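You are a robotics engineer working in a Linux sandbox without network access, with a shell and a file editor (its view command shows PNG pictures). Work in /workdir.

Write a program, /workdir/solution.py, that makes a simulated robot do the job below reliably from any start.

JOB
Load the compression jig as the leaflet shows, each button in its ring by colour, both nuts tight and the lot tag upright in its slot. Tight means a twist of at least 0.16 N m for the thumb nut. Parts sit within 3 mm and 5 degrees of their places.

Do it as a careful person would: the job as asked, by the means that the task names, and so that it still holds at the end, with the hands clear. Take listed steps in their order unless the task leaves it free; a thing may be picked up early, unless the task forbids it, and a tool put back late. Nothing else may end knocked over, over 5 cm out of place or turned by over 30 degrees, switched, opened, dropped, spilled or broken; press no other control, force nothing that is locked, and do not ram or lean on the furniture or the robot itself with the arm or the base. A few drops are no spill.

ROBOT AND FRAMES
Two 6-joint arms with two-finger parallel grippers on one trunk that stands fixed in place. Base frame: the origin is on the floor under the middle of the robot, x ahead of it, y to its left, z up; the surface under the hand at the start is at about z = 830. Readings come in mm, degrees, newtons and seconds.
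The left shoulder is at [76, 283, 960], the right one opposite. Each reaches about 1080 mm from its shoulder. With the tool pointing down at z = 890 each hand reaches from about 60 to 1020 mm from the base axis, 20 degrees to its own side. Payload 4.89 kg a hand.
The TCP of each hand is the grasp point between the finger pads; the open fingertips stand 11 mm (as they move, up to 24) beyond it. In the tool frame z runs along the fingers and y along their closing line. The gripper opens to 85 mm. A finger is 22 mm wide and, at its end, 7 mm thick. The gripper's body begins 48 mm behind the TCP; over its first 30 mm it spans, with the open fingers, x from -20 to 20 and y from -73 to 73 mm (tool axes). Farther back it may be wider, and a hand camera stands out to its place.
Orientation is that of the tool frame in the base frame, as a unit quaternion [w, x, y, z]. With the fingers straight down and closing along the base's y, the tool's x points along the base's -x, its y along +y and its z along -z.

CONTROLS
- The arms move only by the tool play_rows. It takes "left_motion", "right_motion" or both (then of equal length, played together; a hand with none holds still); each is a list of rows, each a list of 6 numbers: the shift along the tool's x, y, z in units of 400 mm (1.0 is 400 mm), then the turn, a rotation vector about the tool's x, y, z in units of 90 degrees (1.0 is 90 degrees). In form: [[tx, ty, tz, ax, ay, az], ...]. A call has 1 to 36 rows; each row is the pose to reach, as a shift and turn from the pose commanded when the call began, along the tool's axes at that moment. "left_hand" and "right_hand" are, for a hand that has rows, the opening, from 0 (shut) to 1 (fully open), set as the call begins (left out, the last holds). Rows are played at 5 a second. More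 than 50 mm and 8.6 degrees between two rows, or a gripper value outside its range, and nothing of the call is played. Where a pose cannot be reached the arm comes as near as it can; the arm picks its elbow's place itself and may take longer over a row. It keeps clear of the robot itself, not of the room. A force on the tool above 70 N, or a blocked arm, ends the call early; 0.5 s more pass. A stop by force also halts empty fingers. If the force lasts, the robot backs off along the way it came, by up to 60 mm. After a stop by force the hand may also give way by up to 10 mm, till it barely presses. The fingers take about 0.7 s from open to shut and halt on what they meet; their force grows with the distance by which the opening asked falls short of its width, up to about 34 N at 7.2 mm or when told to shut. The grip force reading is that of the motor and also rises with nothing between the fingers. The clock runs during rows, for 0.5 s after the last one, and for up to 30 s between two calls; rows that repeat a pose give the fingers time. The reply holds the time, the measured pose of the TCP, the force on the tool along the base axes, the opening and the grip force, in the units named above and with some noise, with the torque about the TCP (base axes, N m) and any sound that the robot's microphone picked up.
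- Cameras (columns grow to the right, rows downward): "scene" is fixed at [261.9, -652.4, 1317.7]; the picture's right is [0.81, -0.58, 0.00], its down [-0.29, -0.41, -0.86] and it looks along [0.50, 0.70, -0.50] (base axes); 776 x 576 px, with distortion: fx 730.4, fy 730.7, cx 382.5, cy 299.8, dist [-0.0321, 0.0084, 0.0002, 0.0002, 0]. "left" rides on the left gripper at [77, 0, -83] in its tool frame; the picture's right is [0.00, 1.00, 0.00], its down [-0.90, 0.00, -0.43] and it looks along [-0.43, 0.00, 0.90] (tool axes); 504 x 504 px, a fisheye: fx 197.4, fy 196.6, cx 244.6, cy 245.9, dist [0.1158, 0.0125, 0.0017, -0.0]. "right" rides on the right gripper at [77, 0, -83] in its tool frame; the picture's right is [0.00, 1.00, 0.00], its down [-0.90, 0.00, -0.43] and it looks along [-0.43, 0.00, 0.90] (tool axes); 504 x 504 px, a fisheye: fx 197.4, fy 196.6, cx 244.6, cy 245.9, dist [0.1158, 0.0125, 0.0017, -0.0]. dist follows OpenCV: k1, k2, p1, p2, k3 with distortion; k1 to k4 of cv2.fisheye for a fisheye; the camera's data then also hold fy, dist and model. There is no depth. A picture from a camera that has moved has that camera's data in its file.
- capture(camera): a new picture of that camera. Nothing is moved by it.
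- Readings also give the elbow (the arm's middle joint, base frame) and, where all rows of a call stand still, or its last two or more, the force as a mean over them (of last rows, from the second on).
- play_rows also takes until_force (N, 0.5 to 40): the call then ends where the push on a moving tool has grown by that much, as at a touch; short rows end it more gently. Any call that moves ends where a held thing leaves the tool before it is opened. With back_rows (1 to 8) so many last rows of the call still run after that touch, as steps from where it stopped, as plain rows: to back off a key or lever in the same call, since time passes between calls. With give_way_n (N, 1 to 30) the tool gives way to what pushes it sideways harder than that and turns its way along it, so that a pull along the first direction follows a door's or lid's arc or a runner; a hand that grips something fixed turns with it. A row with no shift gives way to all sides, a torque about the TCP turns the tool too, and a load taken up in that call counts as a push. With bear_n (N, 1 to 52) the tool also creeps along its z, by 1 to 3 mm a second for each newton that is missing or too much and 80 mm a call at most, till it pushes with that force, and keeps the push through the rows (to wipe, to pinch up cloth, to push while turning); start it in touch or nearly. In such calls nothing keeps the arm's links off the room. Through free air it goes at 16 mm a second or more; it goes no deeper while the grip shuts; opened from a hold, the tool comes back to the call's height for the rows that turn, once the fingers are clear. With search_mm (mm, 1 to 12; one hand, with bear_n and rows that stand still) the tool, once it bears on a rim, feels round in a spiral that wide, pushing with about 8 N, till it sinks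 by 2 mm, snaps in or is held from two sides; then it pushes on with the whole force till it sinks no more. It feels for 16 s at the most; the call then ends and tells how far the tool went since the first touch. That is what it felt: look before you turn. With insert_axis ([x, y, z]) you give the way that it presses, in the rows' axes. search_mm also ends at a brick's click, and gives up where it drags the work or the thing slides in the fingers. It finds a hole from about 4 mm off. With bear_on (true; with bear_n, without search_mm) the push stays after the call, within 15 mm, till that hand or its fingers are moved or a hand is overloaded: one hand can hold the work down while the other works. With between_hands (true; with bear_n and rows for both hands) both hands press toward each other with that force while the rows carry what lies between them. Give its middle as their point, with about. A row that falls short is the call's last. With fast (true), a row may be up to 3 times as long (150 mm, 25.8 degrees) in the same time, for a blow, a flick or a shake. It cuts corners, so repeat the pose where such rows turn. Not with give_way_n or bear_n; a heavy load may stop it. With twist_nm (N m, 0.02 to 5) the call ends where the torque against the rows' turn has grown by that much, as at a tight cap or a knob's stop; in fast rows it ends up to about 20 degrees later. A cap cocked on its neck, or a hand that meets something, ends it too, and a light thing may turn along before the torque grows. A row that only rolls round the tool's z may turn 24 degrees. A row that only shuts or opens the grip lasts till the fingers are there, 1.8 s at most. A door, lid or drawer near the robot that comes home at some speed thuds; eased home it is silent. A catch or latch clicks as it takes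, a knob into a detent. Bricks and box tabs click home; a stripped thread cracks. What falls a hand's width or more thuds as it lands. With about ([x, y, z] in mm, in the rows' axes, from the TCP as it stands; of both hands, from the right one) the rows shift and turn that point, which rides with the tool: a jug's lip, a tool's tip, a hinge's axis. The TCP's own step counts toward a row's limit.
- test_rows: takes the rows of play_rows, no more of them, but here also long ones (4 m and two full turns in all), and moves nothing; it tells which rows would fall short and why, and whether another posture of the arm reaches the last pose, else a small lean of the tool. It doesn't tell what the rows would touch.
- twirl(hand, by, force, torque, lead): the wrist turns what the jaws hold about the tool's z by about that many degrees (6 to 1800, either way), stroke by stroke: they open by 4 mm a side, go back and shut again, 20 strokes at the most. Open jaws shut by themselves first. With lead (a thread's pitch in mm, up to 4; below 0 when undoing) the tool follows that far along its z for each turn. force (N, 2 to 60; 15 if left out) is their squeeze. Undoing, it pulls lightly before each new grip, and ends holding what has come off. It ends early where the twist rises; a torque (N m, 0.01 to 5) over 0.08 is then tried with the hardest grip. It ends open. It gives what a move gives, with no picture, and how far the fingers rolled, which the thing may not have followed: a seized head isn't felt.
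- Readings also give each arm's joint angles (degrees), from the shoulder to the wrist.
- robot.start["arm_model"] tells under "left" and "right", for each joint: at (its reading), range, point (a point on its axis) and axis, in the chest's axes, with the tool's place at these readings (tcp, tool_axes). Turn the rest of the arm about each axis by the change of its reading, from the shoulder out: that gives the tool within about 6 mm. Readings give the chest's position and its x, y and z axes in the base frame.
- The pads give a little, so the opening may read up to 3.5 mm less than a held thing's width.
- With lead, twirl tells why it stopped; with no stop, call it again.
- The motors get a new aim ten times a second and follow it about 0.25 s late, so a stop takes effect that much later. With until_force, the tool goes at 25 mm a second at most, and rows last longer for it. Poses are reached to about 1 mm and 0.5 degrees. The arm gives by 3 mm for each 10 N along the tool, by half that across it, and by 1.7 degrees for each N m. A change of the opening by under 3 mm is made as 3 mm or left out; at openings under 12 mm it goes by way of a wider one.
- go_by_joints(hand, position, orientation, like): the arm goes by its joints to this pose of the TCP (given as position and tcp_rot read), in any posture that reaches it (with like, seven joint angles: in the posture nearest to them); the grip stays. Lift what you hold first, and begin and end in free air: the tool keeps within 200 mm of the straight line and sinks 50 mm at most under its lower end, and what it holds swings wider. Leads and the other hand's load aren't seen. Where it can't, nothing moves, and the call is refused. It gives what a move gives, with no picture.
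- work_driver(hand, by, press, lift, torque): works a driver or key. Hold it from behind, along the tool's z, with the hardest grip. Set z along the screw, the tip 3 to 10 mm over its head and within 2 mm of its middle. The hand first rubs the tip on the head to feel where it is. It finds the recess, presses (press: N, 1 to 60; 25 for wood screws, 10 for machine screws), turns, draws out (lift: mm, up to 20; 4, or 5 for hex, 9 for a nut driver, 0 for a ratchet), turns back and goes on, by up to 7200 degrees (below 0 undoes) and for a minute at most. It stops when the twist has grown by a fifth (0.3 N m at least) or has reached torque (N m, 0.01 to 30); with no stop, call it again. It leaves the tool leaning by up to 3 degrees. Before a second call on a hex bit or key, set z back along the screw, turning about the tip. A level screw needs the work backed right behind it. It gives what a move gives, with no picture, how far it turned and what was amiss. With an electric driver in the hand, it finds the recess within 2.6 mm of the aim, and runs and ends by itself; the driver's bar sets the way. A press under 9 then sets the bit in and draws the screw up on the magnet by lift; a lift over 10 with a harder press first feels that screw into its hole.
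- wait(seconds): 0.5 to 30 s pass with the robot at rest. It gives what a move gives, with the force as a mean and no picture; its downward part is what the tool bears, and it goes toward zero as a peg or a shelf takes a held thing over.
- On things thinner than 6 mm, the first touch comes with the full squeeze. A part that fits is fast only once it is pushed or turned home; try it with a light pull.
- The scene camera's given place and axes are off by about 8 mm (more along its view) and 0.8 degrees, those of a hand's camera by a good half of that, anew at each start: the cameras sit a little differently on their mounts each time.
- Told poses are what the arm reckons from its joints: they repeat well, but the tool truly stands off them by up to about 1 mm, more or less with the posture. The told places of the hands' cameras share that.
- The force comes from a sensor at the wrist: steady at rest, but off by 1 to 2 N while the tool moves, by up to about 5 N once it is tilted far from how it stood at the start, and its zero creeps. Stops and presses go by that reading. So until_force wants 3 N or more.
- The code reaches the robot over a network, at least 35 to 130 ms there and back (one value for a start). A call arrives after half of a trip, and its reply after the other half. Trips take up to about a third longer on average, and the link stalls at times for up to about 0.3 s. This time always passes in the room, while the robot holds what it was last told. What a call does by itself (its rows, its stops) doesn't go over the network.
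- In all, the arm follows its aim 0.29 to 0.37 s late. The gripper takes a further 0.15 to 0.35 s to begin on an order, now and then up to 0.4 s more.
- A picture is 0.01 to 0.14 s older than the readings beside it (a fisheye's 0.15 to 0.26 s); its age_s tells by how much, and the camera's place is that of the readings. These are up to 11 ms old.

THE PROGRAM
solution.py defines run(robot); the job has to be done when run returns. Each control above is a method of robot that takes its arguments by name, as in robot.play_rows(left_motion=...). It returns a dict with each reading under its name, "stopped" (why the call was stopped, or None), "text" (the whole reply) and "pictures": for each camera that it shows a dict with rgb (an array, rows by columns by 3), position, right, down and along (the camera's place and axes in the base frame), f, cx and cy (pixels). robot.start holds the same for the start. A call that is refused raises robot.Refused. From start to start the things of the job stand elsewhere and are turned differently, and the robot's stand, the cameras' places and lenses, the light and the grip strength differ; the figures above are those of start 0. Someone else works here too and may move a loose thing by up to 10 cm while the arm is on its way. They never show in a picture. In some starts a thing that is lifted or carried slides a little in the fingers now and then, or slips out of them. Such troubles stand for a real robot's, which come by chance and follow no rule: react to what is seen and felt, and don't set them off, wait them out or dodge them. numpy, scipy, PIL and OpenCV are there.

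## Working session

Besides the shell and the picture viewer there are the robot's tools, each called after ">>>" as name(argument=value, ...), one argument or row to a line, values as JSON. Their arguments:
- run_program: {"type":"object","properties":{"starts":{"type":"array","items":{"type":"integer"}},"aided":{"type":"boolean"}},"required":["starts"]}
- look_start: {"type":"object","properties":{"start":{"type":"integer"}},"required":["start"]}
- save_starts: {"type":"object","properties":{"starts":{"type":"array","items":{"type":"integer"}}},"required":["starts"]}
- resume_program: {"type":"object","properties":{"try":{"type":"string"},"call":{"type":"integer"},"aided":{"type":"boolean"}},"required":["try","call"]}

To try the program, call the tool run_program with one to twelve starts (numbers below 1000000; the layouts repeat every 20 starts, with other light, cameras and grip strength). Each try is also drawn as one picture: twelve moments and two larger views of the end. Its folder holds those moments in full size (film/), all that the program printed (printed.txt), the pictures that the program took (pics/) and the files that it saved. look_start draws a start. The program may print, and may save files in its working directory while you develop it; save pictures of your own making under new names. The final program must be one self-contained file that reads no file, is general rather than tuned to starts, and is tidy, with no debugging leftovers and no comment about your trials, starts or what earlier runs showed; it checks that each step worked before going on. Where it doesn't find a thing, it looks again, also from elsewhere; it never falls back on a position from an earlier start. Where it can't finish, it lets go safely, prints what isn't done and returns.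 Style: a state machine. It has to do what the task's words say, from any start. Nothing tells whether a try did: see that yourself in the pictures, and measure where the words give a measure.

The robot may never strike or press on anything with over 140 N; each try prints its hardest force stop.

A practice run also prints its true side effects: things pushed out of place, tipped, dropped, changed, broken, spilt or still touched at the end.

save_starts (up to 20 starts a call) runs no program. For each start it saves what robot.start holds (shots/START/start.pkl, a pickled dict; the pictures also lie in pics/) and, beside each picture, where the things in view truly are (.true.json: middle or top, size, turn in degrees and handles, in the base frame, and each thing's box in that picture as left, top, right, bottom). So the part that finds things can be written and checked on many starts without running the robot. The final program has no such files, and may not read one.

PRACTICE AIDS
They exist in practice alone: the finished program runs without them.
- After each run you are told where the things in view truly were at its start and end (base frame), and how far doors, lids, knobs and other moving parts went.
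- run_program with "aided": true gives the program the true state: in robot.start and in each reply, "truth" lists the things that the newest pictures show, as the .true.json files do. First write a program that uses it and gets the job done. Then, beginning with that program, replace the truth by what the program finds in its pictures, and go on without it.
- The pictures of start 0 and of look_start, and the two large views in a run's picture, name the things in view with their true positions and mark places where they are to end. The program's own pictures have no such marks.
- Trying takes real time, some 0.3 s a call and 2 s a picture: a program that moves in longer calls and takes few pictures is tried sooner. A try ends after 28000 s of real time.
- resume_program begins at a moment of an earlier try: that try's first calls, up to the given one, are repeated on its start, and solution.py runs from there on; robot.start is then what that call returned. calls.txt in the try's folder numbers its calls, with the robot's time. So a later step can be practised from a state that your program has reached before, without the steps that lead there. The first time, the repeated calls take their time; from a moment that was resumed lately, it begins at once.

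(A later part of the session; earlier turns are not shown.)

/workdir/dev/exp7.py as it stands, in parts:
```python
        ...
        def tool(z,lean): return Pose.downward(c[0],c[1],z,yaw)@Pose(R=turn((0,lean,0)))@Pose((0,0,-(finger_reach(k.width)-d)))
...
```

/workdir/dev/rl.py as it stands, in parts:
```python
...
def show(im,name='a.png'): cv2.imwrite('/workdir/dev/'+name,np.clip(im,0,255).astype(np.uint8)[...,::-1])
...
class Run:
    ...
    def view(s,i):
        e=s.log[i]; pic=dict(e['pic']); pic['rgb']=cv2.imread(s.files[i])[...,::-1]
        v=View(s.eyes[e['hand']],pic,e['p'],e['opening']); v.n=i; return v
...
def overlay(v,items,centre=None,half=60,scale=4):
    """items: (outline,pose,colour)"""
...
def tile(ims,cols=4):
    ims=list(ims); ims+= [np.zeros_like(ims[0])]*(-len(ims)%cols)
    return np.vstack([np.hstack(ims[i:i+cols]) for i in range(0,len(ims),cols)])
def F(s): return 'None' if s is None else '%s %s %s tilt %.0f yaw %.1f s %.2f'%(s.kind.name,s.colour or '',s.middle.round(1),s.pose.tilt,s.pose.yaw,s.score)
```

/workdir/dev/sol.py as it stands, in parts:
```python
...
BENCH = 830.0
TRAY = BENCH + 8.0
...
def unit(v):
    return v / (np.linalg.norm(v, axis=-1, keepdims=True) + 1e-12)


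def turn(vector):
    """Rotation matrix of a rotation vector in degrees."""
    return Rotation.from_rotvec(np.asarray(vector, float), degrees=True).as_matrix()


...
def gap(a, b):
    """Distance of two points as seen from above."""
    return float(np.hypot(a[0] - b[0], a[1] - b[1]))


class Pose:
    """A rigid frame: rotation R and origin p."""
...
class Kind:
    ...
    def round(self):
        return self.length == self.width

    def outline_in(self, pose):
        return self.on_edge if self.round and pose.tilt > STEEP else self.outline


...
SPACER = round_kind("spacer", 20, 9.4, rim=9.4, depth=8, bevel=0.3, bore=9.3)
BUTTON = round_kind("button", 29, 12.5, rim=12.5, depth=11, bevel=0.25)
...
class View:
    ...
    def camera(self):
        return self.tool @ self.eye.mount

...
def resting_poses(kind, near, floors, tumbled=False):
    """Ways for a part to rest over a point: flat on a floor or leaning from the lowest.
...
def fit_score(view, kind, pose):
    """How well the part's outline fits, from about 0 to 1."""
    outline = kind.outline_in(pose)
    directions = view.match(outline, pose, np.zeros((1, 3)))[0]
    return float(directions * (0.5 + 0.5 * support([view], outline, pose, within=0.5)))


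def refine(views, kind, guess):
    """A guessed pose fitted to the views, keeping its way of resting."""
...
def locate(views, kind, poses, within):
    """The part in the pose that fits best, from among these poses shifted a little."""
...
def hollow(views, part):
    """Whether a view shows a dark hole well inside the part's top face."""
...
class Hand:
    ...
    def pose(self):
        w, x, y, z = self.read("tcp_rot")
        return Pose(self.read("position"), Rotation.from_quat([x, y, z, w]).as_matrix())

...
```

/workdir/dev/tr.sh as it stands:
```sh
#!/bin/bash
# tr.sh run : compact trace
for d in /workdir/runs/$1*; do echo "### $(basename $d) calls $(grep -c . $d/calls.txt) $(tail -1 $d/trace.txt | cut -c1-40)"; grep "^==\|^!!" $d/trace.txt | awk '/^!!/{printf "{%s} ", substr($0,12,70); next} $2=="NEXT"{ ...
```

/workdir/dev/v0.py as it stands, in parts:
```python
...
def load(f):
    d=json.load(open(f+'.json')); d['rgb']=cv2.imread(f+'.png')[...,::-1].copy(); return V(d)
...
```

```bash
cd /workdir; cat dev/src/f_bench.py dev/src/g_hand.py; cat dev/rl.py; cat dev/hook.py
```

```text
# --------------------------------------------------------------- the bench

class Bench:
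    """What is known of the bench: the jig, the loose parts, and where there is room."""

    def __init__(self):
        self.views = []
        self.jig = None
        self.deck = BASE_TOP
        self.stock = []
        self.done = []
        self.tumbled = False
        self.front, self.back = 0.0, np.inf

    def complete(self, step):
        self.done.append(step)
        self.tumbled = False

    def forget(self, point, within=12):
        self.stock = [part for part in self.stock if gap(part.middle, point) > within]

    def note(self, parts):
        """Take parts into the stock, unless they are seated or far from the work area."""
        seats = [(self.jig @ step.seat).p for step in self.done]
        for part in parts:
            self.forget(part.middle)
            seated = any(np.linalg.norm(part.pose.p - seat) < 6 for seat in seats)
            if not seated and self.front - 250 < part.middle[0] < self.back + 120:
                self.stock.append(part)

    def measure(self):
        """Take the depth of the work area from the parts that were clearly seen."""
        clear = [part for part in self.stock if part.score > 0.5 and part.level]
        places = [part.middle[0] for part in clear] + [self.jig.p[0]]
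        self.front, self.back = min(places), max(places)
        self.stock, stock = [], self.stock
        self.note(stock)

    def floors_at(self, point):
        """The heights of what a part at this point may be lying on."""
        tops = [(Sighting(PLATEN, self.jig, 1), {self.deck, self.deck + BUTTON.height}),
                (Sighting(JIG, self.jig, 1), {BASE_TOP})]
        tops += [(part, {part.pose.p[2]}) for part in self.stock if part.kind is PLATEN]
        floors = set()
        for top, heights in tops:
            if top.overlaps(point):
                floors |= heights
            if top.overlaps(point, -6):
                return sorted(floors)
        return sorted(floors | {BENCH, TRAY})

    def rests(self, kind, point):
        return resting_poses(kind, point, self.floors_at(point), self.tumbled)

    def astray(self, part):
        """Whether a part is in the way on the jig, or may roll off."""
        return part.on_edge or part.score > 0.3 and Sighting(JIG, self.jig, 1).overlaps(part.middle)

    def tall_things(self):
        """Points that the upper parts of the fingers have to stay away from."""
        posts = list(self.jig.apply([(-POST_X, 0, 0), (POST_X, 0, 0)]))
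        return posts + [part.middle for part in self.stock if part.kind is TAG]

    def clear_spots(self, kind, near):
        """Level poses on the bare bench with room for a part and the fingers, the nearest first."""
        spacing = 3
        grid = level_grid(((self.front + self.back) / 2, 0), (self.back - self.front) / 2 + 200, 620,
                          BENCH, spacing)
        taken = cv2.blur(clutter(self.views, grid), (3, 3)) > 0.25
        for thing in self.stock + [Sighting(JIG, self.jig, 1)]:
            x, y, _ = np.moveaxis(abs(thing.pose.local(grid)), 2, 0)
            margin = 40 if thing.kind is JIG else 8
            taken |= (x < thing.kind.length / 2 + margin) & (y < thing.kind.width / 2 + margin)
        room = np.ones(((kind.length + 50) // spacing, (kind.width + 50) // spacing), np.uint8)
        free = cv2.dilate(taken.astype(np.uint8), room) == 0
        free &= (grid[..., 0] > self.jig.p[0] - 260) & (grid[..., 0] < self.back - 60) & (abs(grid[..., 1]) < 520)
        spots = sorted(grid[::3, ::3][free[::3, ::3]], key=lambda spot: gap(spot, near))
        return [Pose.level(*spot[:2], BENCH + kind.height, 90) for spot in spots]


# ------------------------------------------------------------------ grasps

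LEANS = {TAG: (0, -12, 12, -24, 24, -34, 34, -42, 42), PLATEN: (0, -8, 8, -15, 15, -22, 22)}


def grasp_pose(part, yaw, aside=0.0, lean=0.0):
    """The tool's pose that has the fingers at their depth on either side of a part."""
    kind = part.kind
    on_bench = (part.level or part.on_edge) and part.middle[2] - resting_height(kind, part.pose.tilt) < BENCH + 7
    lowest = (BENCH if on_bench or kind is FALLEN_TAG else TRAY) + 1.0
    lowest += FINGER_WIDTH / 2 * np.sin(np.radians(abs(lean)))
    tips = max(part.middle[2] + kind.rim / 2 - kind.depth, lowest)
    tool = Pose.downward(*(part.middle + aside * heading(yaw))[:2], tips, yaw)
    return tool @ Pose(R=turn((0, lean, 0))) @ Pose((0, 0, -finger_reach(kind.width)))


def plain_hold(kind):
    """The pose in the tool's frame of an upright part that is taken from straight above."""
    return Pose.downward(0, 0, finger_reach(kind.width) - kind.depth)


def grasp_opening(kind):
    return kind.width + 14


def both_ways(yaw):
    """The yaws along this line that the wrist can take with the camera not at the back."""
    yaw = wrap(yaw, 180)
    return [way for way in (yaw, yaw - np.copysign(180, yaw)) if abs(way) < YAW_LIMIT]


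def grasp_cost(part, grasp, views, tall_things):
    """How much seems to be in the way of the fingers."""
    inner, outer = part.kind.width / 2 + 5, grasp_opening(part.kind) / 2 + 11
    pad = level_grid((0, (inner + outer) / 2), FINGER_WIDTH / 2 + 1, (outer - inner) / 2, 0, 2)
    under_tool = Pose.level(*grasp.p[:2], part.middle[2] - 2, grasp.yaw)
    cost = np.mean(clutter(views, under_tool.apply(np.vstack([pad, -pad]))) ** 2)
    for x, y, _ in under_tool.local(tall_things):
        cost += abs(x) < 22 and 8 < abs(y) < 75
    return cost + 0.01 * abs(grasp.yaw) / 90 + 0.004 * gap(grasp.p, part.middle)


def grasps(part, views, tall_things):
    """The ways to take a part, the best first."""
    if part.kind is FALLEN_TAG:
        return [grasp_pose(part, yaw, aside) for aside in (0, 7, -7, 14, -14) for yaw in both_ways(part.pose.yaw)]
    if not part.kind.round:
        return [grasp_pose(part, yaw, lean=lean) for lean in LEANS[part.kind] for yaw in both_ways(part.pose.yaw)]
    if not part.level:
        x, y, _ = part.pose.R[:, 2]
        across = np.degrees(np.arctan2(y, x))
        return [grasp_pose(part, yaw, aside) for swing, aside in ((0, 0), (15, 0), (-15, 0), (0, 4), (0, -4))
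                for yaw in both_ways(across + swing)]
    asides = (0,) if part.kind is NUT else (0, -3, 3)
    options = [grasp_pose(part, yaw, aside) for yaw in range(-90, 91, 10) for aside in asides]
    return sorted(options, key=lambda grasp: grasp_cost(part, grasp, views, tall_things))


def in_tool(tool, part, level=False):
    """A part's pose in the tool's frame; a round part takes the tool's yaw."""
    R = part.pose.R
    if part.kind.round:
        axis = UP if level else R[:, 2]
        along = unit(np.cross(tool.R[:, 1], axis))
        R = np.c_[along, np.cross(axis, along), axis]
    return tool.inverse() @ Pose(part.pose.p, R)


def locate_held(view, kind, expected):
    """A held part that may have slid down or turned between the pads; expected is in the tool's frame.

    A button's turn is left out: its plain outline doesn't tell it, and it drops flat anyway.
    """
    tool = view.tool
    pivot = Pose((0, 0, finger_reach(kind.width) - kind.depth / 2))
    slides = np.arange(-2, kind.depth, 0.5)
    guesses = []
    for angle in (0,) if kind is BUTTON else range(-40, 41, 8) if kind.round else range(-12, 13, 3):
        pose = tool @ pivot @ Pose(R=turn((0, angle, 0))) @ pivot.inverse() @ expected
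        scores = view.match(kind.outline, pose, -np.outer(slides, UP)) - 0.01 * abs(slides) - 0.005 * abs(angle)
        guesses.append((scores.max(), pose.shifted(-slides[scores.argmax()] * UP)))
    guess = max(guesses, key=lambda option: option[0])[1]
    swing = 0.01 if kind is BUTTON else 2
    play = (0.2, 0.2, 0.5, swing, swing, 0.01) if kind.round else (LOOSE, LOOSE, 2, swing, swing, swing)
    pose = align([view], kind.outline, guess, play, (2, 1.5, 1.5))
    return Sighting(kind, pose, fit_score(view, kind, pose))


# ------------------------------------------------------------------- hands

class Setback(Exception):
    """A step has not gone as planned."""


OVERHEAD = BENCH + 136
LOOKOUT = BENCH + 210
ROW_LIMIT = 36
TOUCH = 4.0

# The arm: both long links stretched, the wrist's sideways offset, its link, and the tool.
ARM_SPAN, WRIST_ASIDE, WRIST_LINK, TOOL_LENGTH = 817.0, 127.0, 100.0, 242.0


class Hand:
    """One arm with its gripper and its camera."""

    def __init__(self, robot, name):
        self.robot = robot
        self.name = name
        self.side = 1 if name == "left" else -1
        self.reading = robot.start
        self.shoulder = np.add(robot.start["chest position"], robot.start["arm_model"][name]["point"][0])
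        self.eye = Eye(self.pose, robot.start["pictures"][name])

    def read(self, name):
        return self.reading[f"{self.name}_{name}"]

    @property
    def pose(self):
        w, x, y, z = self.read("tcp_rot")
        return Pose(self.read("position"), Rotation.from_quat([x, y, z, w]).as_matrix())

    @property
    def opening(self):
        return float(self.read("grip_width"))

    @property
    def empty(self):
        return self.opening < 1

    def holds(self, kind):
        """Whether the fingers stand as far apart as such a part is wide."""
        return not self.empty and -3.5 < self.opening - kind.width < 2.5

    def spare_reach(self, pose):
        """By how much the arm could stretch farther than this pose needs."""
        wrist = pose.apply((0, 0, -TOOL_LENGTH)) - self.shoulder
        outward = unit(wrist * (1, 1, 0))
        link = unit(np.array([-pose.R[2, 2], pose.R[:, 2] @ outward]))
        ahead = np.sqrt(max(gap(wrist, (0, 0)) ** 2 - WRIST_ASIDE ** 2, 0))
        return ARM_SPAN - np.linalg.norm((ahead, wrist[2]) - WRIST_LINK * link)

    def reaches(self, pose):
        return self.spare_reach(pose) > 6

    def nearest(self, pose):
        """The pose, leaning outward and then drawn back as far as it is out of reach."""
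        outward = unit((pose.p - self.shoulder) * (1, 1, 0))
        while not self.reaches(pose):
            lean = np.cross(outward, UP) * (pose.tilt < 40)
            pose = pose.nudged(np.r_[-outward, lean])
        return pose

    def play(self, poses, opening=None, **options):
        """Run through the poses; gives whether a touch that was asked for ended that."""
        steps = [self.pose.inverse() @ pose for pose in poses]
        options[f"{self.name}_motion"] = [
            [*(step.p / 400), *(Rotation.from_matrix(step.R).as_rotvec(degrees=True) / 90)] for step in steps]
        if opening is not None:
            options[f"{self.name}_hand"] = float(np.clip(opening / 85, 0, 1))
        self.reading = self.robot.play_rows(**options)
        stopped = self.reading["stopped"]
        if stopped and "as was asked" not in stopped and "search_mm" not in options:
            raise Setback(stopped)
        return bool(stopped)

    def move(self, goal, opening=None, settle=1, **options):
        """Go straight to the goal, easing in and out."""
        start = self.pose
        twist = start.twist_to(goal)
        count = int(1.5 * max(np.linalg.norm(twist[:3]) / 45, np.linalg.norm(twist[3:]) / 8.2)) + 1
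        if count + settle > ROW_LIMIT:
            return (self.move(start.nudged(twist / 2), opening, 0, **options)
                    or self.move(goal, None, settle, **options))
        shares = np.arange(1, count + 1) / count
        poses = [start.nudged(twist * s * s * (3 - 2 * s)) for s in shares]
        return self.play(poses + [goal] * settle, opening, **options)

    def feel(self, goal, settle=1):
        """Go slowly to the goal; gives whether a touch came first."""
        return self.move(goal, settle=settle, until_force=TOUCH)

    def rise(self, z):
        if self.pose.p[2] < z - 2:
            self.move(self.nearest(self.pose.at_height(z)), settle=0)

    def unwind(self):
        """Point the tool down again by the joints, since a level wrist may have flipped."""
        goal = Pose.downward(*self.pose.p + (0, 150 * self.side, 30))
        x, y, z, w = Rotation.from_matrix(goal.R).as_quat()
        self.reading = self.robot.go_by_joints(hand=self.name, position=list(goal.p), orientation=[w, x, y, z],
                                               like=list(self.robot.start[f"{self.name}_joint angles"]))

    def travel(self, goal, opening=None, settle=3):
        """Rise to the goal's height or the clear one, and go across to the goal."""
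        if self.pose.tilt > 60:
            self.unwind()
        self.rise(min(goal.p[2], OVERHEAD))
        if abs(goal.yaw - self.pose.yaw) > 150:
            self.move(Pose.downward(*(self.pose.p + goal.p) / 2, (self.pose.yaw + goal.yaw) / 2), settle=0)
        self.move(self.nearest(goal), opening, settle)

    def park(self):
        home = Pose.downward(430, 400 * self.side, LOOKOUT + 40)
        if gap(self.pose.p, home.p) > 10:
            self.travel(home, settle=0)

    def grip(self, opening):
        self.play([self.pose] * 3, opening)

    def press(self, force, **options):
        """Push straight down until nothing gives, then take the push off."""
        rows = 2 if "search_mm" in options else 30
        self.play([self.pose] * rows, bear_n=force, insert_axis=list(-UP @ self.pose.R), **options)
        if "search_mm" not in options:
            self.move(self.pose.shifted(0.25 * force * UP))

    def pinch(self):
        """Shut the fingers with their tips on the surface."""
        self.play([self.pose] * 8, bear_n=3)
        self.play([self.pose] * 6, 0, bear_n=3)

    def catch_thread(self):
        """Press the held nut onto its post and turn it; gives whether it then resists a pull."""
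        self.play([self.pose] * 8, bear_n=5, give_way_n=2)
        self.play([self.pose @ Pose.level(0, 0, 0, angle) for angle in (15, 30, 45, 60)], bear_n=5)
        resting = self.pose
        self.move(resting.shifted(6 * UP), settle=2, until_force=8)
        caught = self.pose.p[2] < resting.p[2] + 2
        if caught:
            self.play([self.pose] * 8, bear_n=5, give_way_n=2)
        return caught

    def twirl(self, by):
        """Turn the nut between the fingers, on or off; gives whether the full twist ended that."""
        self.reading = self.robot.twirl(hand=self.name, by=by, force=20, torque=NUT_TORQUE * (1 + (by < 0)),
                                        lead=float(np.copysign(THREAD_PITCH, by)))
        return "torque asked for" in (self.reading["stopped"] or "")

    def look(self):
        picture = self.robot.capture(camera=self.name)["pictures"][self.name]
        return View(self.eye, picture, self.pose.p, self.opening)

    def look_from(self, point, z, yaw, opening=85):
        self.travel(Pose.downward(point[0], point[1], z, yaw), opening)
        return self.look()

    def look_around(self, point, yaws=(-50, 50)):
        """Close views of a point from several sides, the nearest side first."""
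        ordered = sorted(yaws, reverse=self.pose.yaw > np.mean(yaws))
        return [self.look_from(point, OVERHEAD, yaw) for yaw in ordered]


@dataclass
class Plan:
    """A hand, its grasp for a part, and whether that grasp leads on to the seat."""
    hand: Hand
    grasp: Pose
    direct: bool


"""offline loader for runs made with hook.py"""
import pickle, glob, os, json, time, sys
from sol import *
np.set_printoptions(precision=2,suppress=True,linewidth=200)
def show(im,name='a.png'): cv2.imwrite('/workdir/dev/'+name,np.clip(im,0,255).astype(np.uint8)[...,::-1])
def rundir(r):
    return r if os.path.isdir(r) else sorted(glob.glob('/workdir/runs/%s*'%r))[-1]
class Run:
    def __init__(s,r):
        s.dir=rundir(r); s.D=pickle.load(open(s.dir+'/log.pkl','rb')); s.log=s.D['log']
        s.files=sorted([f for f in glob.glob(s.dir+'/pics/*.png') if not os.path.basename(f).startswith('000_')],key=lambda f:int(os.path.basename(f).split('_')[0]))
        s.files=s.files[len(s.files)-len(s.log):]
        s.eyes={}
        for h,(t,m) in s.D['eyes'].items():
            e=Eye.__new__(Eye); e.told_mount=Pose(*t); e.mount=Pose(*m); e.calibrated=True; s.eyes[h]=e
        s.jig=s.D['jig'] and Pose(*s.D['jig'])
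        s.start=int(s.dir.split('start')[-1])
    def view(s,i):
        e=s.log[i]; pic=dict(e['pic']); pic['rgb']=cv2.imread(s.files[i])[...,::-1]
        v=View(s.eyes[e['hand']],pic,e['p'],e['opening']); v.n=i; return v
    def truth0(s):
        return json.load(open('/workdir/shots/%d/pics/000_scene.true.json'%(s.start%20)))['things']
def overlay(v,items,centre=None,half=60,scale=4):
    """items: (outline,pose,colour)"""
    c=v.project(np.array(centre)) if centre is not None else np.array([252,252])
    x0,y0=int(c[0]-half),int(c[1]-half)
    M=np.array([[scale,0,-x0*scale+scale/2-.5],[0,scale,-y0*scale+scale/2-.5]],float)
    im=cv2.warpAffine(v.image,M,(int(2*half*scale),int(2*half*scale)),flags=cv2.INTER_CUBIC).clip(0,255).astype(np.uint8).copy()
    for o,p,col in items:
        _,px,_=v.draw(o,p)
        for q in px: cv2.circle(im,tuple(np.round(M@np.r_[q,1]).astype(int).tolist()),1,col,-1)
    cv2.putText(im,str(getattr(v,'n','')),(3,14),0,0.5,(255,0,255),1)
    return im
def tile(ims,cols=4):
    ims=list(ims); ims+= [np.zeros_like(ims[0])]*(-len(ims)%cols)
    return np.vstack([np.hstack(ims[i:i+cols]) for i in range(0,len(ims),cols)])
def F(s): return 'None' if s is None else '%s %s %s tilt %.0f yaw %.1f s %.2f'%(s.kind.name,s.colour or '',s.middle.round(1),s.pose.tilt,s.pose.yaw,s.score)


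# ===== dev hooks =====
import pickle as _pk, time as _tm, traceback as _tb
np.set_printoptions(precision=1,suppress=True,linewidth=200)
_CAP=1100; _LOG=[]; _F=open('trace.txt','w'); _S={'state':'','job':None,'truth':None}
def _p(*a): print(*a,file=_F,flush=True)
class _Robot:
    def __init__(s,r): s.r=r; s.start=r.start; s.Refused=r.Refused; s.n=0
    def __getattr__(s,name):
        def call(**k):
            if s.n>=_CAP or _tm.process_time()>1500: raise SystemExit('dev cap reached')
            out=getattr(s.r,name)(**k); s.n+=1
            if name=='capture': _S['pic']=out['pictures'][k['camera']]; _S['truth']=out.get('truth')
            else:
                h=k.get('hand') or ('left' if 'left_motion' in k else 'right'); st=out['stopped'] or ''
                _p('   %d %s %s'%(s.n,name[:5],h[0]),np.array(out[h+'_position']),'w',out[h+'_grip_width'],'F',np.array(out[h+'_contact_force']),{a:b for a,b in k.items() if a in('bear_n','search_mm','until_force')} or '',out.get('fingers rolled',''),'TOUCH' if 'as was asked' in st else st[:200])
            return out
        return call
_look=Hand.look
def _look2(self):
    v=_look(self); j=_S['job']; v.n=len(_LOG)
    _LOG.append(dict(hand=self.name,pic={k:x for k,x in _S['pic'].items() if k!='rgb'},p=self.pose.p,opening=self.opening,state=_S['state'],step=j.steps.index(j.step) if j.step else -1,truth=_S['truth'],call=j.robot.n,
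        held=None if j.held is None else (j.held.p.copy(),j.held.R.copy()),kind=j.part and j.part.kind.name))
    return v
Hand.look=_look2
def _f(s): return 'None' if s is None else '%s %s %s tilt %.0f yaw %.1f s %.2f'%(s.kind.name,s.colour or '',s.middle,s.pose.tilt,s.pose.yaw,s.score)
def _wrap(name):
    f=getattr(Job,name)
    def g(self):
        _S['state']=name; _p('== %s [%s] view %d cpu %.0f'%(name.upper(),self.step,len(_LOG),_tm.process_time()))
        try: return f(self)
        except Setback as e: _p('!! SETBACK',e); raise
        finally:
            if name in('survey','search'):
                if self.bench.jig: _p('  jig',self.bench.jig.p,'%.2f'%self.bench.jig.yaw)
                for s in self.bench.stock: _p('  stock',_f(s))
            if name=='find' and self.step.kind is PLATEN: _p('  part',_f(self.part))
            if name in('pick','carry') and self.held is not None: _p('  held',self.held.p,'tilt %.1f'%self.held.tilt)
    setattr(Job,name,g)
for _s in State:
    if _s is not State.DONE: _wrap(_s.name.lower())
def _trace(name):
    f=globals()[name]
    def g(*a,**k):
        r=f(*a,**k)
        if _S['state'] not in('survey','search'): _p('    %s ->'%name,_f(r))
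        return r
    globals()[name]=g
for _n in('identify_round','identify_tag','locate_held','locate_seated'): _trace(_n)
_jip=Job.track_jig
def _jip2(self,views):
    j=self.bench.jig; sp=support(views,LOADED_JIG.outline,j,within=1.5); r=_jip(self,views)
    _p('    jig %s %.2f'%(r,sp),self.bench.jig.p[:2],'%.2f'%self.bench.jig.yaw,'truth',[(t['centre'],t['tilt']) for t in _S['truth'] or [] if gap(t['centre'],views[0].tool.p)<25 and t['centre'][2]>POST_TOP]); return r
Job.track_jig=_jip2
def run(robot):
    j=Job(_Robot(robot)); _S['job']=j
    try: j.run()
    finally:
        _p('END cpu %.0f'%_tm.process_time())
        _pk.dump(dict(log=_LOG,eyes={h.name:[(m.p,m.R) for m in(h.eye.told_mount,h.eye.mount)] for h in j.hands},jig=j.bench.jig and (j.bench.jig.p,j.bench.jig.R)),open('log.pkl','wb'))
```

```bash
cd /workdir; dev/tr.sh 039; ls runs/039_start56; grep -n "^==\|^!!" runs/039_start56/trace.txt | sed -n 1,200p | cut -c1-110 | tail -60
```

```text
### 039_start49 calls 342 END cpu 65
Sur | Fin Pic Car Fit | Fin Pic Car Fit | ok | ok | ok | ok | Fin Pic Car Fit | Fin Pic Car Fit | ok | ok | ok | ok | ok | ok | ok | Fin 
### 039_start50 calls 492 END cpu 125
Sur | Fin Pic Car Fit | Fin Pic Car Fit | ok | ok | Fin Pic Set ok | ok | Fin Pic Set {stopped in row 7 (left hand): the held thing left the tool; the comman} Rec Sea | Fin Pic Set Fin Pic Car Fit | Fin Pic Car Fit | Fin Pic Set ok | Fin Pic Set ok | ok | ok | ok | ok | ok | ok | Fin Pic {something is in the way of the fingers} Rec ok | Fin 
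lot tag at -62 mm, 0 mm over the base: it does not sit right
lot tag at -62 mm, 0 mm over the base: it does not sit right
### 039_start51 calls 376 END cpu 110
Sur | Fin Pic {the fingers are empty} Rec Sea | Fin Pic Car Fit | Fin Pic Car Fit | ok | Fin Fin Fin ok | ok | ok | Fin Pic Car Fit | Fin Pic Car Fit | ok | ok | ok | ok | ok | ok | ok | Fin 
### 039_start54 calls 443 END cpu 192
Sur | Fin Pic Car Fit | Fin Pic Car Fit | ok | ok | ok | ok | Fin Pic Car Fit | Fin Fin Sea | Fin Fin Pic Car Fit | ok | ok | ok | ok | ok | ok | ok | Fin 
### 039_start56 calls 375 END cpu 253
Sur | Fin Pic Car Fit | Fin Pic Car Fit | ok | ok | Fin Pic {the fingers are empty} Rec Sea | ok | ok | Fin Pic Car Fit | Fin Fin Fin Sea | Fin Sea | Fin Fin Sea | Fin Fin Sea | Fin Fin Sea | Fin Fin Sea | Fin Fin Fin 
Not done: yellow button at +0 mm, 20 mm over the base
Not done: green button at +36 mm, 20 mm over the base
Not done: platen at +0 mm, 33 mm over the base
Not done: thumb nut at -66 mm, 41 mm over the base
Not done: thumb nut at +66 mm, 41 mm over the base
Not done: lot tag at -62 mm, 0 mm over the base
### 039_start57 calls 453 END cpu 104
Sur | Fin Pic Car Fit | Fin Pic {the fingers are empty} Rec Sea | Fin Fin Pic Car Fit | ok | ok | ok | Fin Pic Car {the jig is not to be seen} Rec Car {the jig is not to be seen} Rec Set Fin Pic Car {the jig is not to be seen} Rec Car Fit Che | Fin Pic Car Fit | Fin Pic Car Fit | ok | Fin Pic Set ok | ok | ok | ok | Fin Pic Set ok | Fin Pic Car Fit {the part stops 8 mm over its seat and 1 mm beside it} Rec Car Fit Che | Fin 
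calls.txt
film
film.png
log.pkl
pics
printed.txt
solution.py
trace.txt
104:== CARRY [pink button at -36 mm, 0 mm over the base] view 34 cpu 55
109:== FIT [pink button at -36 mm, 0 mm over the base] view 35 cpu 55
114:== CHECK [pink button at -36 mm, 0 mm over the base] view 35 cpu 55
119:== NEXT [pink button at -36 mm, 0 mm over the base] view 37 cpu 55
120:== FIND [white button at +0 mm, 0 mm over the base] view 37 cpu 55
124:== PICK [white button at +0 mm, 0 mm over the base] view 39 cpu 55
130:== CARRY [white button at +0 mm, 0 mm over the base] view 39 cpu 55
135:== FIT [white button at +0 mm, 0 mm over the base] view 40 cpu 55
140:== CHECK [white button at +0 mm, 0 mm over the base] view 40 cpu 55
146:== NEXT [white button at +0 mm, 0 mm over the base] view 42 cpu 55
147:== FIND [blue button at +36 mm, 0 mm over the base] view 42 cpu 55
153:== PICK [blue button at +36 mm, 0 mm over the base] view 46 cpu 56
158:!! SETBACK the fingers are empty
160:== RECOVER [blue button at +36 mm, 0 mm over the base] view 46 cpu 56
163:== SEARCH [blue button at +36 mm, 0 mm over the base] view 46 cpu 56
182:== NEXT [blue button at +36 mm, 0 mm over the base] view 51 cpu 65
183:== FIND [blue button at +36 mm, 0 mm over the base] view 51 cpu 65
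187:== PICK [blue button at +36 mm, 0 mm over the base] view 53 cpu 66
193:== CARRY [blue button at +36 mm, 0 mm over the base] view 53 cpu 66
198:== FIT [blue button at +36 mm, 0 mm over the base] view 54 cpu 66
203:== CHECK [blue button at +36 mm, 0 mm over the base] view 54 cpu 66
210:== NEXT [blue button at +36 mm, 0 mm over the base] view 56 cpu 66
211:== FIND [platen at +0 mm, 12 mm over the base] view 56 cpu 66
216:== PICK [platen at +0 mm, 12 mm over the base] view 58 cpu 66
222:== CARRY [platen at +0 mm, 12 mm over the base] view 58 cpu 66
228:== FIT [platen at +0 mm, 12 mm over the base] view 59 cpu 66
236:== CHECK [platen at +0 mm, 12 mm over the base] view 59 cpu 66
241:== NEXT [platen at +0 mm, 12 mm over the base] view 61 cpu 66
242:== FIND [spacer at -66 mm, 20 mm over the base] view 61 cpu 66
247:== PICK [spacer at -66 mm, 20 mm over the base] view 63 cpu 67
253:== CARRY [spacer at -66 mm, 20 mm over the base] view 63 cpu 67
258:== FIT [spacer at -66 mm, 20 mm over the base] view 64 cpu 67
266:== NEXT [spacer at -66 mm, 20 mm over the base] view 64 cpu 67
267:== FIND [spacer at +66 mm, 20 mm over the base] view 64 cpu 67
274:== FIND [spacer at +66 mm, 20 mm over the base] view 68 cpu 68
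281:== FIND [spacer at +66 mm, 20 mm over the base] view 72 cpu 68
282:== SEARCH [spacer at +66 mm, 20 mm over the base] view 72 cpu 68
309:== NEXT [spacer at +66 mm, 20 mm over the base] view 88 cpu 122
310:== FIND [spacer at +66 mm, 20 mm over the base] view 88 cpu 122
311:== SEARCH [spacer at +66 mm, 20 mm over the base] view 88 cpu 122
339:== NEXT [spacer at +66 mm, 20 mm over the base] view 104 cpu 171
340:== FIND [spacer at +66 mm, 20 mm over the base] view 104 cpu 171
346:== FIND [spacer at +66 mm, 20 mm over the base] view 108 cpu 172
347:== SEARCH [spacer at +66 mm, 20 mm over the base] view 108 cpu 172
364:== NEXT [spacer at +66 mm, 20 mm over the base] view 113 cpu 204
365:== FIND [spacer at +66 mm, 20 mm over the base] view 113 cpu 204
372:== FIND [spacer at +66 mm, 20 mm over the base] view 117 cpu 205
373:== SEARCH [spacer at +66 mm, 20 mm over the base] view 117 cpu 205
390:== NEXT [spacer at +66 mm, 20 mm over the base] view 122 cpu 231
391:== FIND [spacer at +66 mm, 20 mm over the base] view 122 cpu 231
397:== FIND [spacer at +66 mm, 20 mm over the base] view 126 cpu 232
398:== SEARCH [spacer at +66 mm, 20 mm over the base] view 126 cpu 232
414:== NEXT [spacer at +66 mm, 20 mm over the base] view 131 cpu 241
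415:== FIND [spacer at +66 mm, 20 mm over the base] view 131 cpu 241
421:== FIND [spacer at +66 mm, 20 mm over the base] view 135 cpu 242
422:== SEARCH [spacer at +66 mm, 20 mm over the base] view 135 cpu 242
438:== NEXT [spacer at +66 mm, 20 mm over the base] view 140 cpu 252
439:== FIND [spacer at +66 mm, 20 mm over the base] view 140 cpu 252
445:== FIND [spacer at +66 mm, 20 mm over the base] view 144 cpu 253
446:== FINISH [spacer at +66 mm, 20 mm over the base] view 144 cpu 253
```

```bash
cd /workdir; sed -n 1,200p runs/039_start56/trace.txt | grep -v "^   [0-9]" | head -50; python3 -c "
import json
for t in json.load(open('/workdir/shots/16/pics/000_scene.true.json'))['things']: print(t.get('name'),t['centre'],t.get('tilt'),t.get('turn'))"
```

```text
== SURVEY [None] view 0 cpu 0
  jig [679.3 100.1 848. ] -90.09
  stock platen  [ 664.2 -116.2  848.9] tilt 0 yaw -89.0 s 0.98
  stock platen  [ 752.1 -115.2  849.5] tilt 0 yaw -89.1 s 0.96
  stock button yellow [752.9 274.7 844.2] tilt 0 yaw 0.4 s 0.83
  stock button pink [759.  325.3 844.1] tilt 0 yaw 0.0 s 0.80
  stock spacer  [683.7 510.6 834.2] tilt 0 yaw -1.8 s 0.80
  stock button white [662.3 352.4 843.7] tilt 0 yaw -2.2 s 0.79
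  stock spacer  [542.8 441.2 834.2] tilt 0 yaw -2.3 s 0.76
  stock thumb nut  [ 684.6 -358.7  840.5] tilt 0 yaw 0.5 s 0.75
  stock button red [696.  293.7 844. ] tilt 0 yaw -1.1 s 0.72
  stock spacer  [816.7 526.3 834.3] tilt 0 yaw -2.0 s 0.71
  stock thumb nut  [ 752.7 -330.9  840.5] tilt 0 yaw 1.9 s 0.67
  stock button blue [617.3 456.2 840.2] tilt 24 yaw -2.2 s 0.67
  stock button green [775.  417.4 844.3] tilt 0 yaw 0.0 s 0.61
  stock lot tag  [ 761.4 -240.7  872.2] tilt 0 yaw 2.1 s 0.60
  stock spacer  [669.  -46.7 861. ] tilt 51 yaw 0.2 s 0.16
  stock spacer  [659.7 226.  840.5] tilt 49 yaw 0.3 s 0.16
== NEXT [None] view 26 cpu 53
== FIND [spacer at -66 mm, 0 mm over the base] view 26 cpu 53
    identify_round -> spacer  [683.4 511.4 834.4] tilt 0 yaw 1.1 s 0.74
== PICK [spacer at -66 mm, 0 mm over the base] view 28 cpu 54
  held [-0.5  0.  16.4] tilt 0.3
== CARRY [spacer at -66 mm, 0 mm over the base] view 28 cpu 54
    locate_held -> spacer  [679.2 166.5 919.8] tilt 3 yaw 89.7 s 0.46
    jig True 0.96 [679.3 100.1] -90.09 truth [([680.0, 166.0, 921.0], 0)]
  held [-0.6  0.1 17.2] tilt 0.3
== FIT [spacer at -66 mm, 0 mm over the base] view 29 cpu 54
== NEXT [spacer at -66 mm, 0 mm over the base] view 29 cpu 54
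== FIND [spacer at +66 mm, 0 mm over the base] view 29 cpu 54
    identify_round -> spacer  [542.4 441.6 834.3] tilt 0 yaw 0.9 s 0.81
== PICK [spacer at +66 mm, 0 mm over the base] view 31 cpu 54
  held [ 0.1  0.  15.3] tilt 0.0
== CARRY [spacer at +66 mm, 0 mm over the base] view 31 cpu 54
    locate_held -> spacer  [678.1  34.2 923.4] tilt 6 yaw 89.9 s 0.29
    jig True 1.00 [679.3 100.1] -90.09 truth [([679.0, 34.0, 923.0], 1)]
  held [ 0.7  0.2 15.2] tilt 0.4
== FIT [spacer at +66 mm, 0 mm over the base] view 32 cpu 54
== NEXT [spacer at +66 mm, 0 mm over the base] view 32 cpu 54
== FIND [pink button at -36 mm, 0 mm over the base] view 32 cpu 54
    identify_round -> button pink [759.  325.9 843.9] tilt 0 yaw 1.5 s 0.79
== PICK [pink button at -36 mm, 0 mm over the base] view 34 cpu 55
  held [ 0.1  0.  12.9] tilt 0.3
== CARRY [pink button at -36 mm, 0 mm over the base] view 34 cpu 55
    locate_held -> button  [679.  136.5 923.1] tilt 0 yaw 89.8 s 0.34
    jig True 0.98 [679.3 100.1] -90.09 truth [([680.0, 136.0, 924.0], 2)]
  held [-0. -0. 13.] tilt 0.3
== FIT [pink button at -36 mm, 0 mm over the base] view 35 cpu 55
== CHECK [pink button at -36 mm, 0 mm over the base] view 35 cpu 55
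    jig True 0.89 [679.5 100.1] -90.17 truth []
compression jig [680.0, 100.0, 865.0] 0 None
steel spacer [658.0, 224.0, 839.0] 40 None
steel spacer [684.0, 512.0, 835.0] 0 None
test button [760.0, 326.0, 844.0] 0 None
test button [663.0, 353.0, 844.0] 0 None
test button [618.0, 457.0, 841.0] 26 None
platen [664.0, -116.0, 850.0] 0 None
steel spacer [543.0, 442.0, 835.0] 0 None
steel spacer [818.0, 527.0, 835.0] 0 None
test button [697.0, 294.0, 844.0] 0 None
test button [754.0, 275.0, 844.0] 0 None
test button [776.0, 418.0, 844.0] 0 None
platen [752.0, -115.0, 850.0] 0 None
lot tag [762.0, -240.0, 859.0] 0 None
thumb nut [685.0, -359.0, 838.0] 0 None
thumb nut [753.0, -331.0, 838.0] 0 None
```

```bash
cd /workdir; sed -n 267,282p runs/039_start56/trace.txt; sed -n 340,347p runs/039_start56/trace.txt; sed -n 365,373p runs/039_start56/trace.txt; cd dev; cat > t8.py <<'E'
from rl import *
R=Run('039_start56')
c=(658,224,839)
ims=[]
for i in range(64,140):
    v=R.view(i)
    if gap(v.tool.p,c)<25:
        ims.append(overlay(v,[],c,35,4))
print(len(ims))
show(tile(ims[:12],4))
E
python3 t8.py
```

```text
== FIND [spacer at +66 mm, 20 mm over the base] view 64 cpu 67
   206 play_ l [ 429.2  399.8 1079.7] w 31.7 F [ 0.2 -0.7  0.3]   
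   207 play_ r [668.8 -46.8 965.7] w 85.1 F [ 0.  -0.7 -0.7]   
   209 play_ r [669.  -46.6 966.1] w 85.1 F [-0.1 -0.2 -0.5]   
   211 play_ r [669.1 -46.7 966. ] w 85.1 F [-0.2 -0.4 -0.6]   
   213 play_ r [669.1 -46.7 966. ] w 85.1 F [-0.3 -0.2 -0.5]   
    identify_round -> None
== FIND [spacer at +66 mm, 20 mm over the base] view 68 cpu 68
   215 play_ r [ 431.6 -400.5 1082.2] w 85.1 F [ 0.4 -0.2 -0.5]   
   216 play_ l [660.1 226.5 964.8] w 85.1 F [-0.3 -0.3  1. ]   
   218 play_ l [659.6 226.  966. ] w 85.1 F [-0.7  0.   0.3]   
   220 play_ l [659.6 225.9 966. ] w 85.1 F [-0.4  0.1  1.1]   
   222 play_ l [659.6 225.8 966.1] w 85.1 F [0.  0.2 1.3]   
    identify_round -> spacer  [656.8 222.1 840.1] tilt 47 yaw -1.9 s 0.16
== FIND [spacer at +66 mm, 20 mm over the base] view 72 cpu 68
== SEARCH [spacer at +66 mm, 20 mm over the base] view 72 cpu 68
== FIND [spacer at +66 mm, 20 mm over the base] view 104 cpu 171
   292 play_ r [753.5 -41.3 966.7] w 85.1 F [ 0.3 -0.4 -0.6]   
   294 play_ r [754.  -40.8 966.5] w 85.1 F [ 0.2 -0.6 -0.7]   
   296 play_ r [754.5 -40.7 965.8] w 85.1 F [ 0.5 -0.4 -0.8]   
   298 play_ r [754.6 -40.8 965.9] w 85.1 F [ 0.7 -0.2 -0.6]   
    identify_round -> None
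== FIND [spacer at +66 mm, 20 mm over the base] view 108 cpu 172
== SEARCH [spacer at +66 mm, 20 mm over the base] view 108 cpu 172
== FIND [spacer at +66 mm, 20 mm over the base] view 113 cpu 204
   311 play_ r [ 430.  -399.4 1081.5] w 85.1 F [ 0.2  0.1 -0.8]   
   312 play_ l [659.3 215.6 966.4] w 85.1 F [-0.2  0.1  1.6]   
   314 play_ l [659.4 215.6 966.5] w 85.1 F [-1.1  0.3  1.4]   
   316 play_ l [658.2 214.6 964.9] w 85.1 F [-0.4  0.4  1.4]   
   318 play_ l [659.2 215.5 966.6] w 85.1 F [-0.4  0.2  1.1]   
    identify_round -> None
== FIND [spacer at +66 mm, 20 mm over the base] view 117 cpu 205
== SEARCH [spacer at +66 mm, 20 mm over the base] view 117 cpu 205
8
```

View /workdir/dev/a.png

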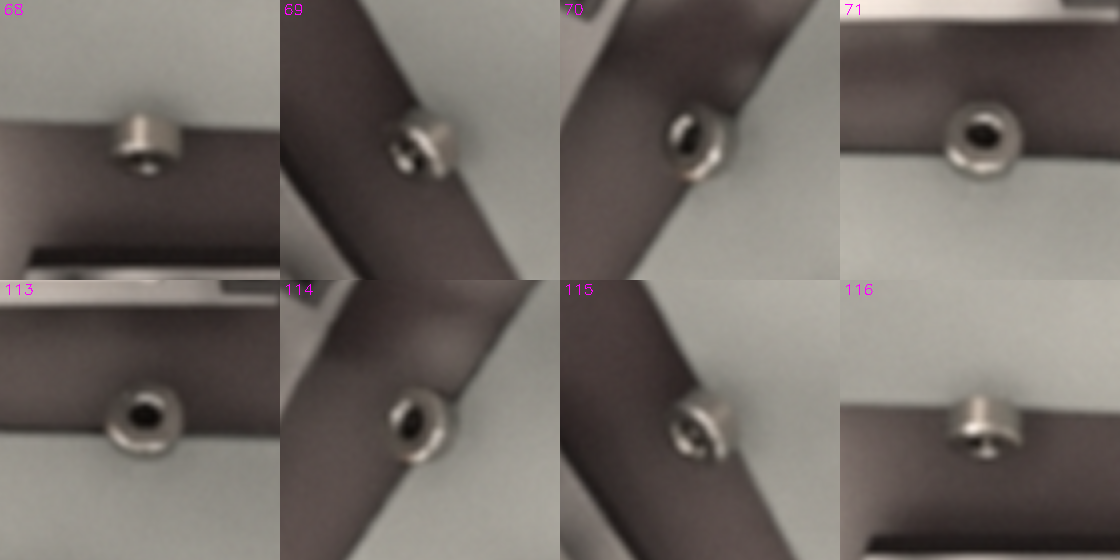

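```bash
cd /workdir/dev; cat > t8.py <<'E'
from rl import *
R=Run('039_start56')
c=np.array((658,224,839.))
ims=[]
for idx in ((68,69,70,71),(113,114,115,116)):
    vs=[R.view(i) for i in idx]
    rests=lambda k,p: resting_poses(k,p,[BENCH,TRAY],True)
    for k in (SPACER,BUTTON):
        s=locate(vs,k,rests(k,c),12)
        print(F(s),[round(fit_score(v,k,s.pose),2) for v in vs], [round(float(unit(v.camera.p-s.pose.p)@s.pose.R[:,2]),2) for v in vs],hollow(vs,s))
        if k is SPACER: ims+=[overlay(v,[(k.outline_in(s.pose),s.pose,(0,255,0))],c,25,5.6) for v in vs]
    # truth-like
    for lean in (32,40,46):
        Rm=turn((lean,0,0)); p=Pose(c+Rm[:,2]*4.7,Rm)
        s=refine(vs,SPACER,p); print('  ',lean,F(s),[round(fit_score(v,SPACER,s.pose),2) for v in vs])
show(tile(ims[:12],4))
E
python3 t8.py
```

```text
spacer  [656.8 222.1 840.1] tilt 47 yaw -1.4 s 0.16 [0.13, 0.15, 0.21, 0.28] [0.37, 0.49, 0.74, 0.87] True
button  [663.4 219.  844.6] tilt 90 yaw 55.4 s 0.06 [0.08, 0.06, 0.06, 0.06] [0.27, -0.03, -0.31, -0.29] True
   32 spacer  [657.7 224.3 838.8] tilt 44 yaw -0.1 s 0.07 [-0.05, 0.08, 0.27, 0.49]
   40 spacer  [657.7 224.3 838.7] tilt 44 yaw -0.5 s 0.07 [-0.05, 0.08, 0.25, 0.49]
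   46 spacer  [657.7 224.3 838.7] tilt 44 yaw -0.5 s 0.07 [-0.05, 0.08, 0.26, 0.49]
spacer  [658.6 221.3 840.1] tilt 90 yaw 103.2 s 0.12 [0.17, 0.1, 0.14, 0.1] [-0.36, -0.14, 0.18, 0.27] True
button  [655.2 217.5 844.3] tilt 90 yaw 26.5 s 0.08 [0.1, 0.1, 0.07, 0.07] [-0.17, -0.35, -0.2, 0.14] True
   32 spacer  [658.  224.6 839.3] tilt 45 yaw 1.0 s 0.12 [0.43, 0.4, 0.18, -0.02]
   40 spacer  [658.  224.6 839.3] tilt 45 yaw 1.0 s 0.12 [0.43, 0.4, 0.18, -0.01]
   46 spacer  [657.9 224.6 839.2] tilt 45 yaw 0.6 s 0.12 [0.44, 0.39, 0.18, -0.01]
```

View /workdir/dev/a.png

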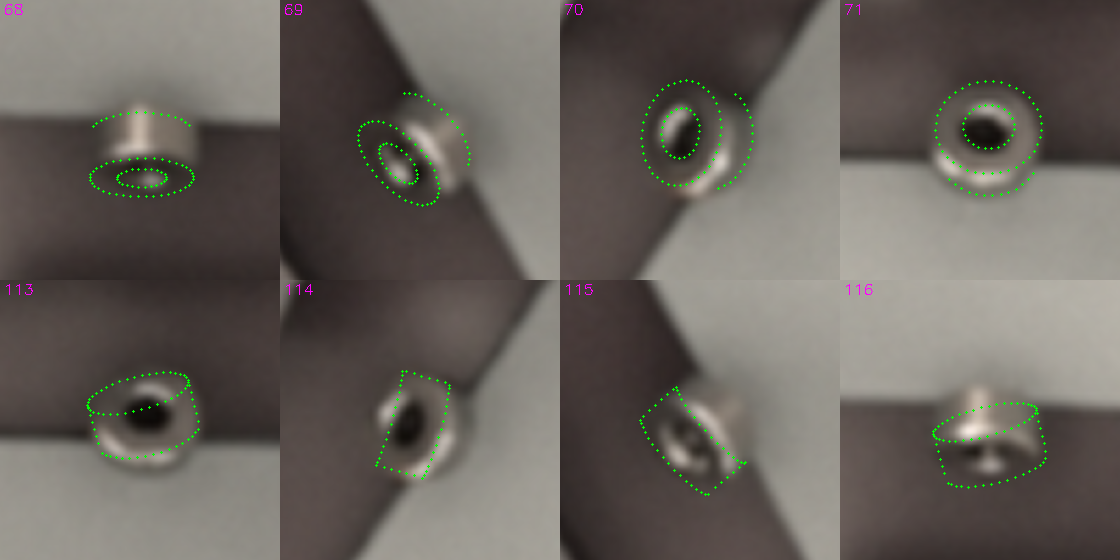

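```bash
cd /workdir/dev; cat u2.py; cat t7.py; cat tum.py; ls ../runs | tr '\n' ' '; nproc; cat build.sh
```

```text
# survey precision / recall
from rl import *
KN={'steel spacer':'spacer','test button':'button','thumb nut':'thumb nut','lot tag':'lot tag','platen':'platen'}
def evaluate(name,views,jig,T):
    b=Bench(); b.jig=jig; b.tumbled=bool(os.environ.get("TUM")); t0=time.process_time()
    b.stock=[Sighting(PLATEN,Pose.level(*t['centre'][:2],854,t['yaw']),1) for t in T if t['name']=='platen']
    found=loose_parts(views,b.rests)
    used=set(); out=[]; sc=[]
    for t in T:
        if t['name'] in('platen','compression jig'): continue
        m=[f for f in found if gap(f.middle,t['centre'])<8]
        if not m: out.append('MISS %s %s t%d'%(t['name'],t['centre'],t['tilt'])); continue
        used.add(m[0]); sc.append((round(m[0].score,2),m[0].kind.name[:3],t['tilt']))
        if m[0].kind.name!=KN[t['name']] or abs(m[0].pose.tilt-t['tilt'])>12: out.append('WRONG %s t%d as %s'%(t['name'],t['tilt'],F(m[0])))
    out+=['FP '+F(f) for f in found if f not in used]
    print(name,'cpu %.0f'%(time.process_time()-t0),'low',[(float(a),b,c) for a,b,c in sorted(sc)[:3]],''.join(sorted(f.colour[0] for f in found if f.colour and f in used))); 
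    for o in out: print("    ",o)
    sys.stdout.flush()
def truth(r):
    T={}
    for e in r.log:
        if e['state']=='survey':
            for t in e['truth'] or []: T[(t['name'],tuple(t['centre']))]=t
    return list(T.values()) or r.truth0()
def one(d):
    r=Run(d); V=[r.view(i) for i,e in enumerate(r.log) if e['state']=='survey']
    evaluate(d[-11:],[v for v in V if v.tool.p[2]>1030],r.jig,truth(r))
if __name__=='__main__':
    from multiprocessing import Pool
    cv2.setNumThreads(1)
    ds=[d for a in sys.argv[1:] for d in sorted(glob.glob('/workdir/runs/%s*'%a))]
    with Pool(2) as P: P.map(one,ds,1)
from tum import *
def one(k):
    r,name,c,tilt,yaw,S,C=CS[k]
    b=Bench(); b.jig=r.jig; b.tumbled=True
    f=[p for p in loose_parts(S,b.rests) if gap(p.middle,c)<20]
    g=f[0].middle if f else c+(2,-2,0)
    z=identify_tag(C,g,b.rests,FALLEN_TAG) if name=='lot tag' else identify_round(C,g,b.rests,within=12)
    ex=''
    if name=='lot tag' and z: ex='%.3f %.3f'%(lettering(C,z.pose),lettering(C,z.pose@HALF_TURN))
    return '%s %s t%d y%s | %s | %s %s'%(name[-6:],c,tilt,yaw,F(f[0] if f else None),F(z),ex)
CS=list(cases())
from multiprocessing import Pool
cv2.setNumThreads(1)
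with Pool(2) as P:
    for s in P.imap(one,range(len(CS))): print(s,flush=True)
from rl import *
def cases(runs=('031','034','035')):
    for n in runs:
        r=Run(n); G={}
        for i,e in enumerate(r.log):
            s=e['state']
            if isinstance(s,tuple): G.setdefault((s[1],tuple(s[2]),s[3],s[4]),{}).setdefault(s[0],[]).append(i)
        for (name,c,tilt,yaw),g in G.items():
            if tilt<3 or (tilt==180 and 'nut' not in name): continue
            t=[t for t in r.log[g['close'][1]]['truth'] if t['name']==name and gap(t['centre'],c)<15]
            yield r,name,np.array(t[0]['centre'] if t else c),tilt,yaw,[r.view(i) for i in g['search']],[r.view(i) for i in g['close']]
if __name__=='__main__':
    ims=[]
    for k,(r,name,c,tilt,yaw,S,C) in enumerate(cases()):
        if k in (0,2,3,4,5,6,9,12,13,14,19,20,21,22): ims+=[overlay(v,[],c,half=24,scale=2.5) for v in S[:4:2]+C]
    show(tile(ims,12))
002_start0 003_start0 004_start0 005_start12 005_start15 006_start1 006_start10 006_start14 006_start16 006_start17 006_start2 006_start20 006_start4 006_start6 006_start7 007_start20 008_start20 009_start13 010_start13 011_start13 012_start13 013_start13 014_start13 015_start13 016_start13 017_start26 017_start27 017_start32 017_start35 018_start25 018_start33 019_start22 019_start46 019_start53 020_start47 020_start52 020_start55 020_start66 021_start40 021_start41 021_start42 021_start43 021_start44 021_start48 022_start40 023_start40 024_start40 025_start40 026_start42 027_start42 028_start42 029_start48 030_start41 031_start41 032_start48 033_start48 034_start48 035_start43 036_start42 037_start43 038_start43 039_start49 039_start50 039_start51 039_start54 039_start56 039_start57 2
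#!/bin/bash
# build.sh -> solution.py with dev hooks; build.sh final -> without
cd /workdir/dev; cat src/*.py > sol.py
if [ "$1" = final ]; then cp sol.py ../solution.py; else cat sol.py hook.py > ../solution.py; fi
python -m pyflakes sol.py 2>/dev/null || python -c "import sol"
```

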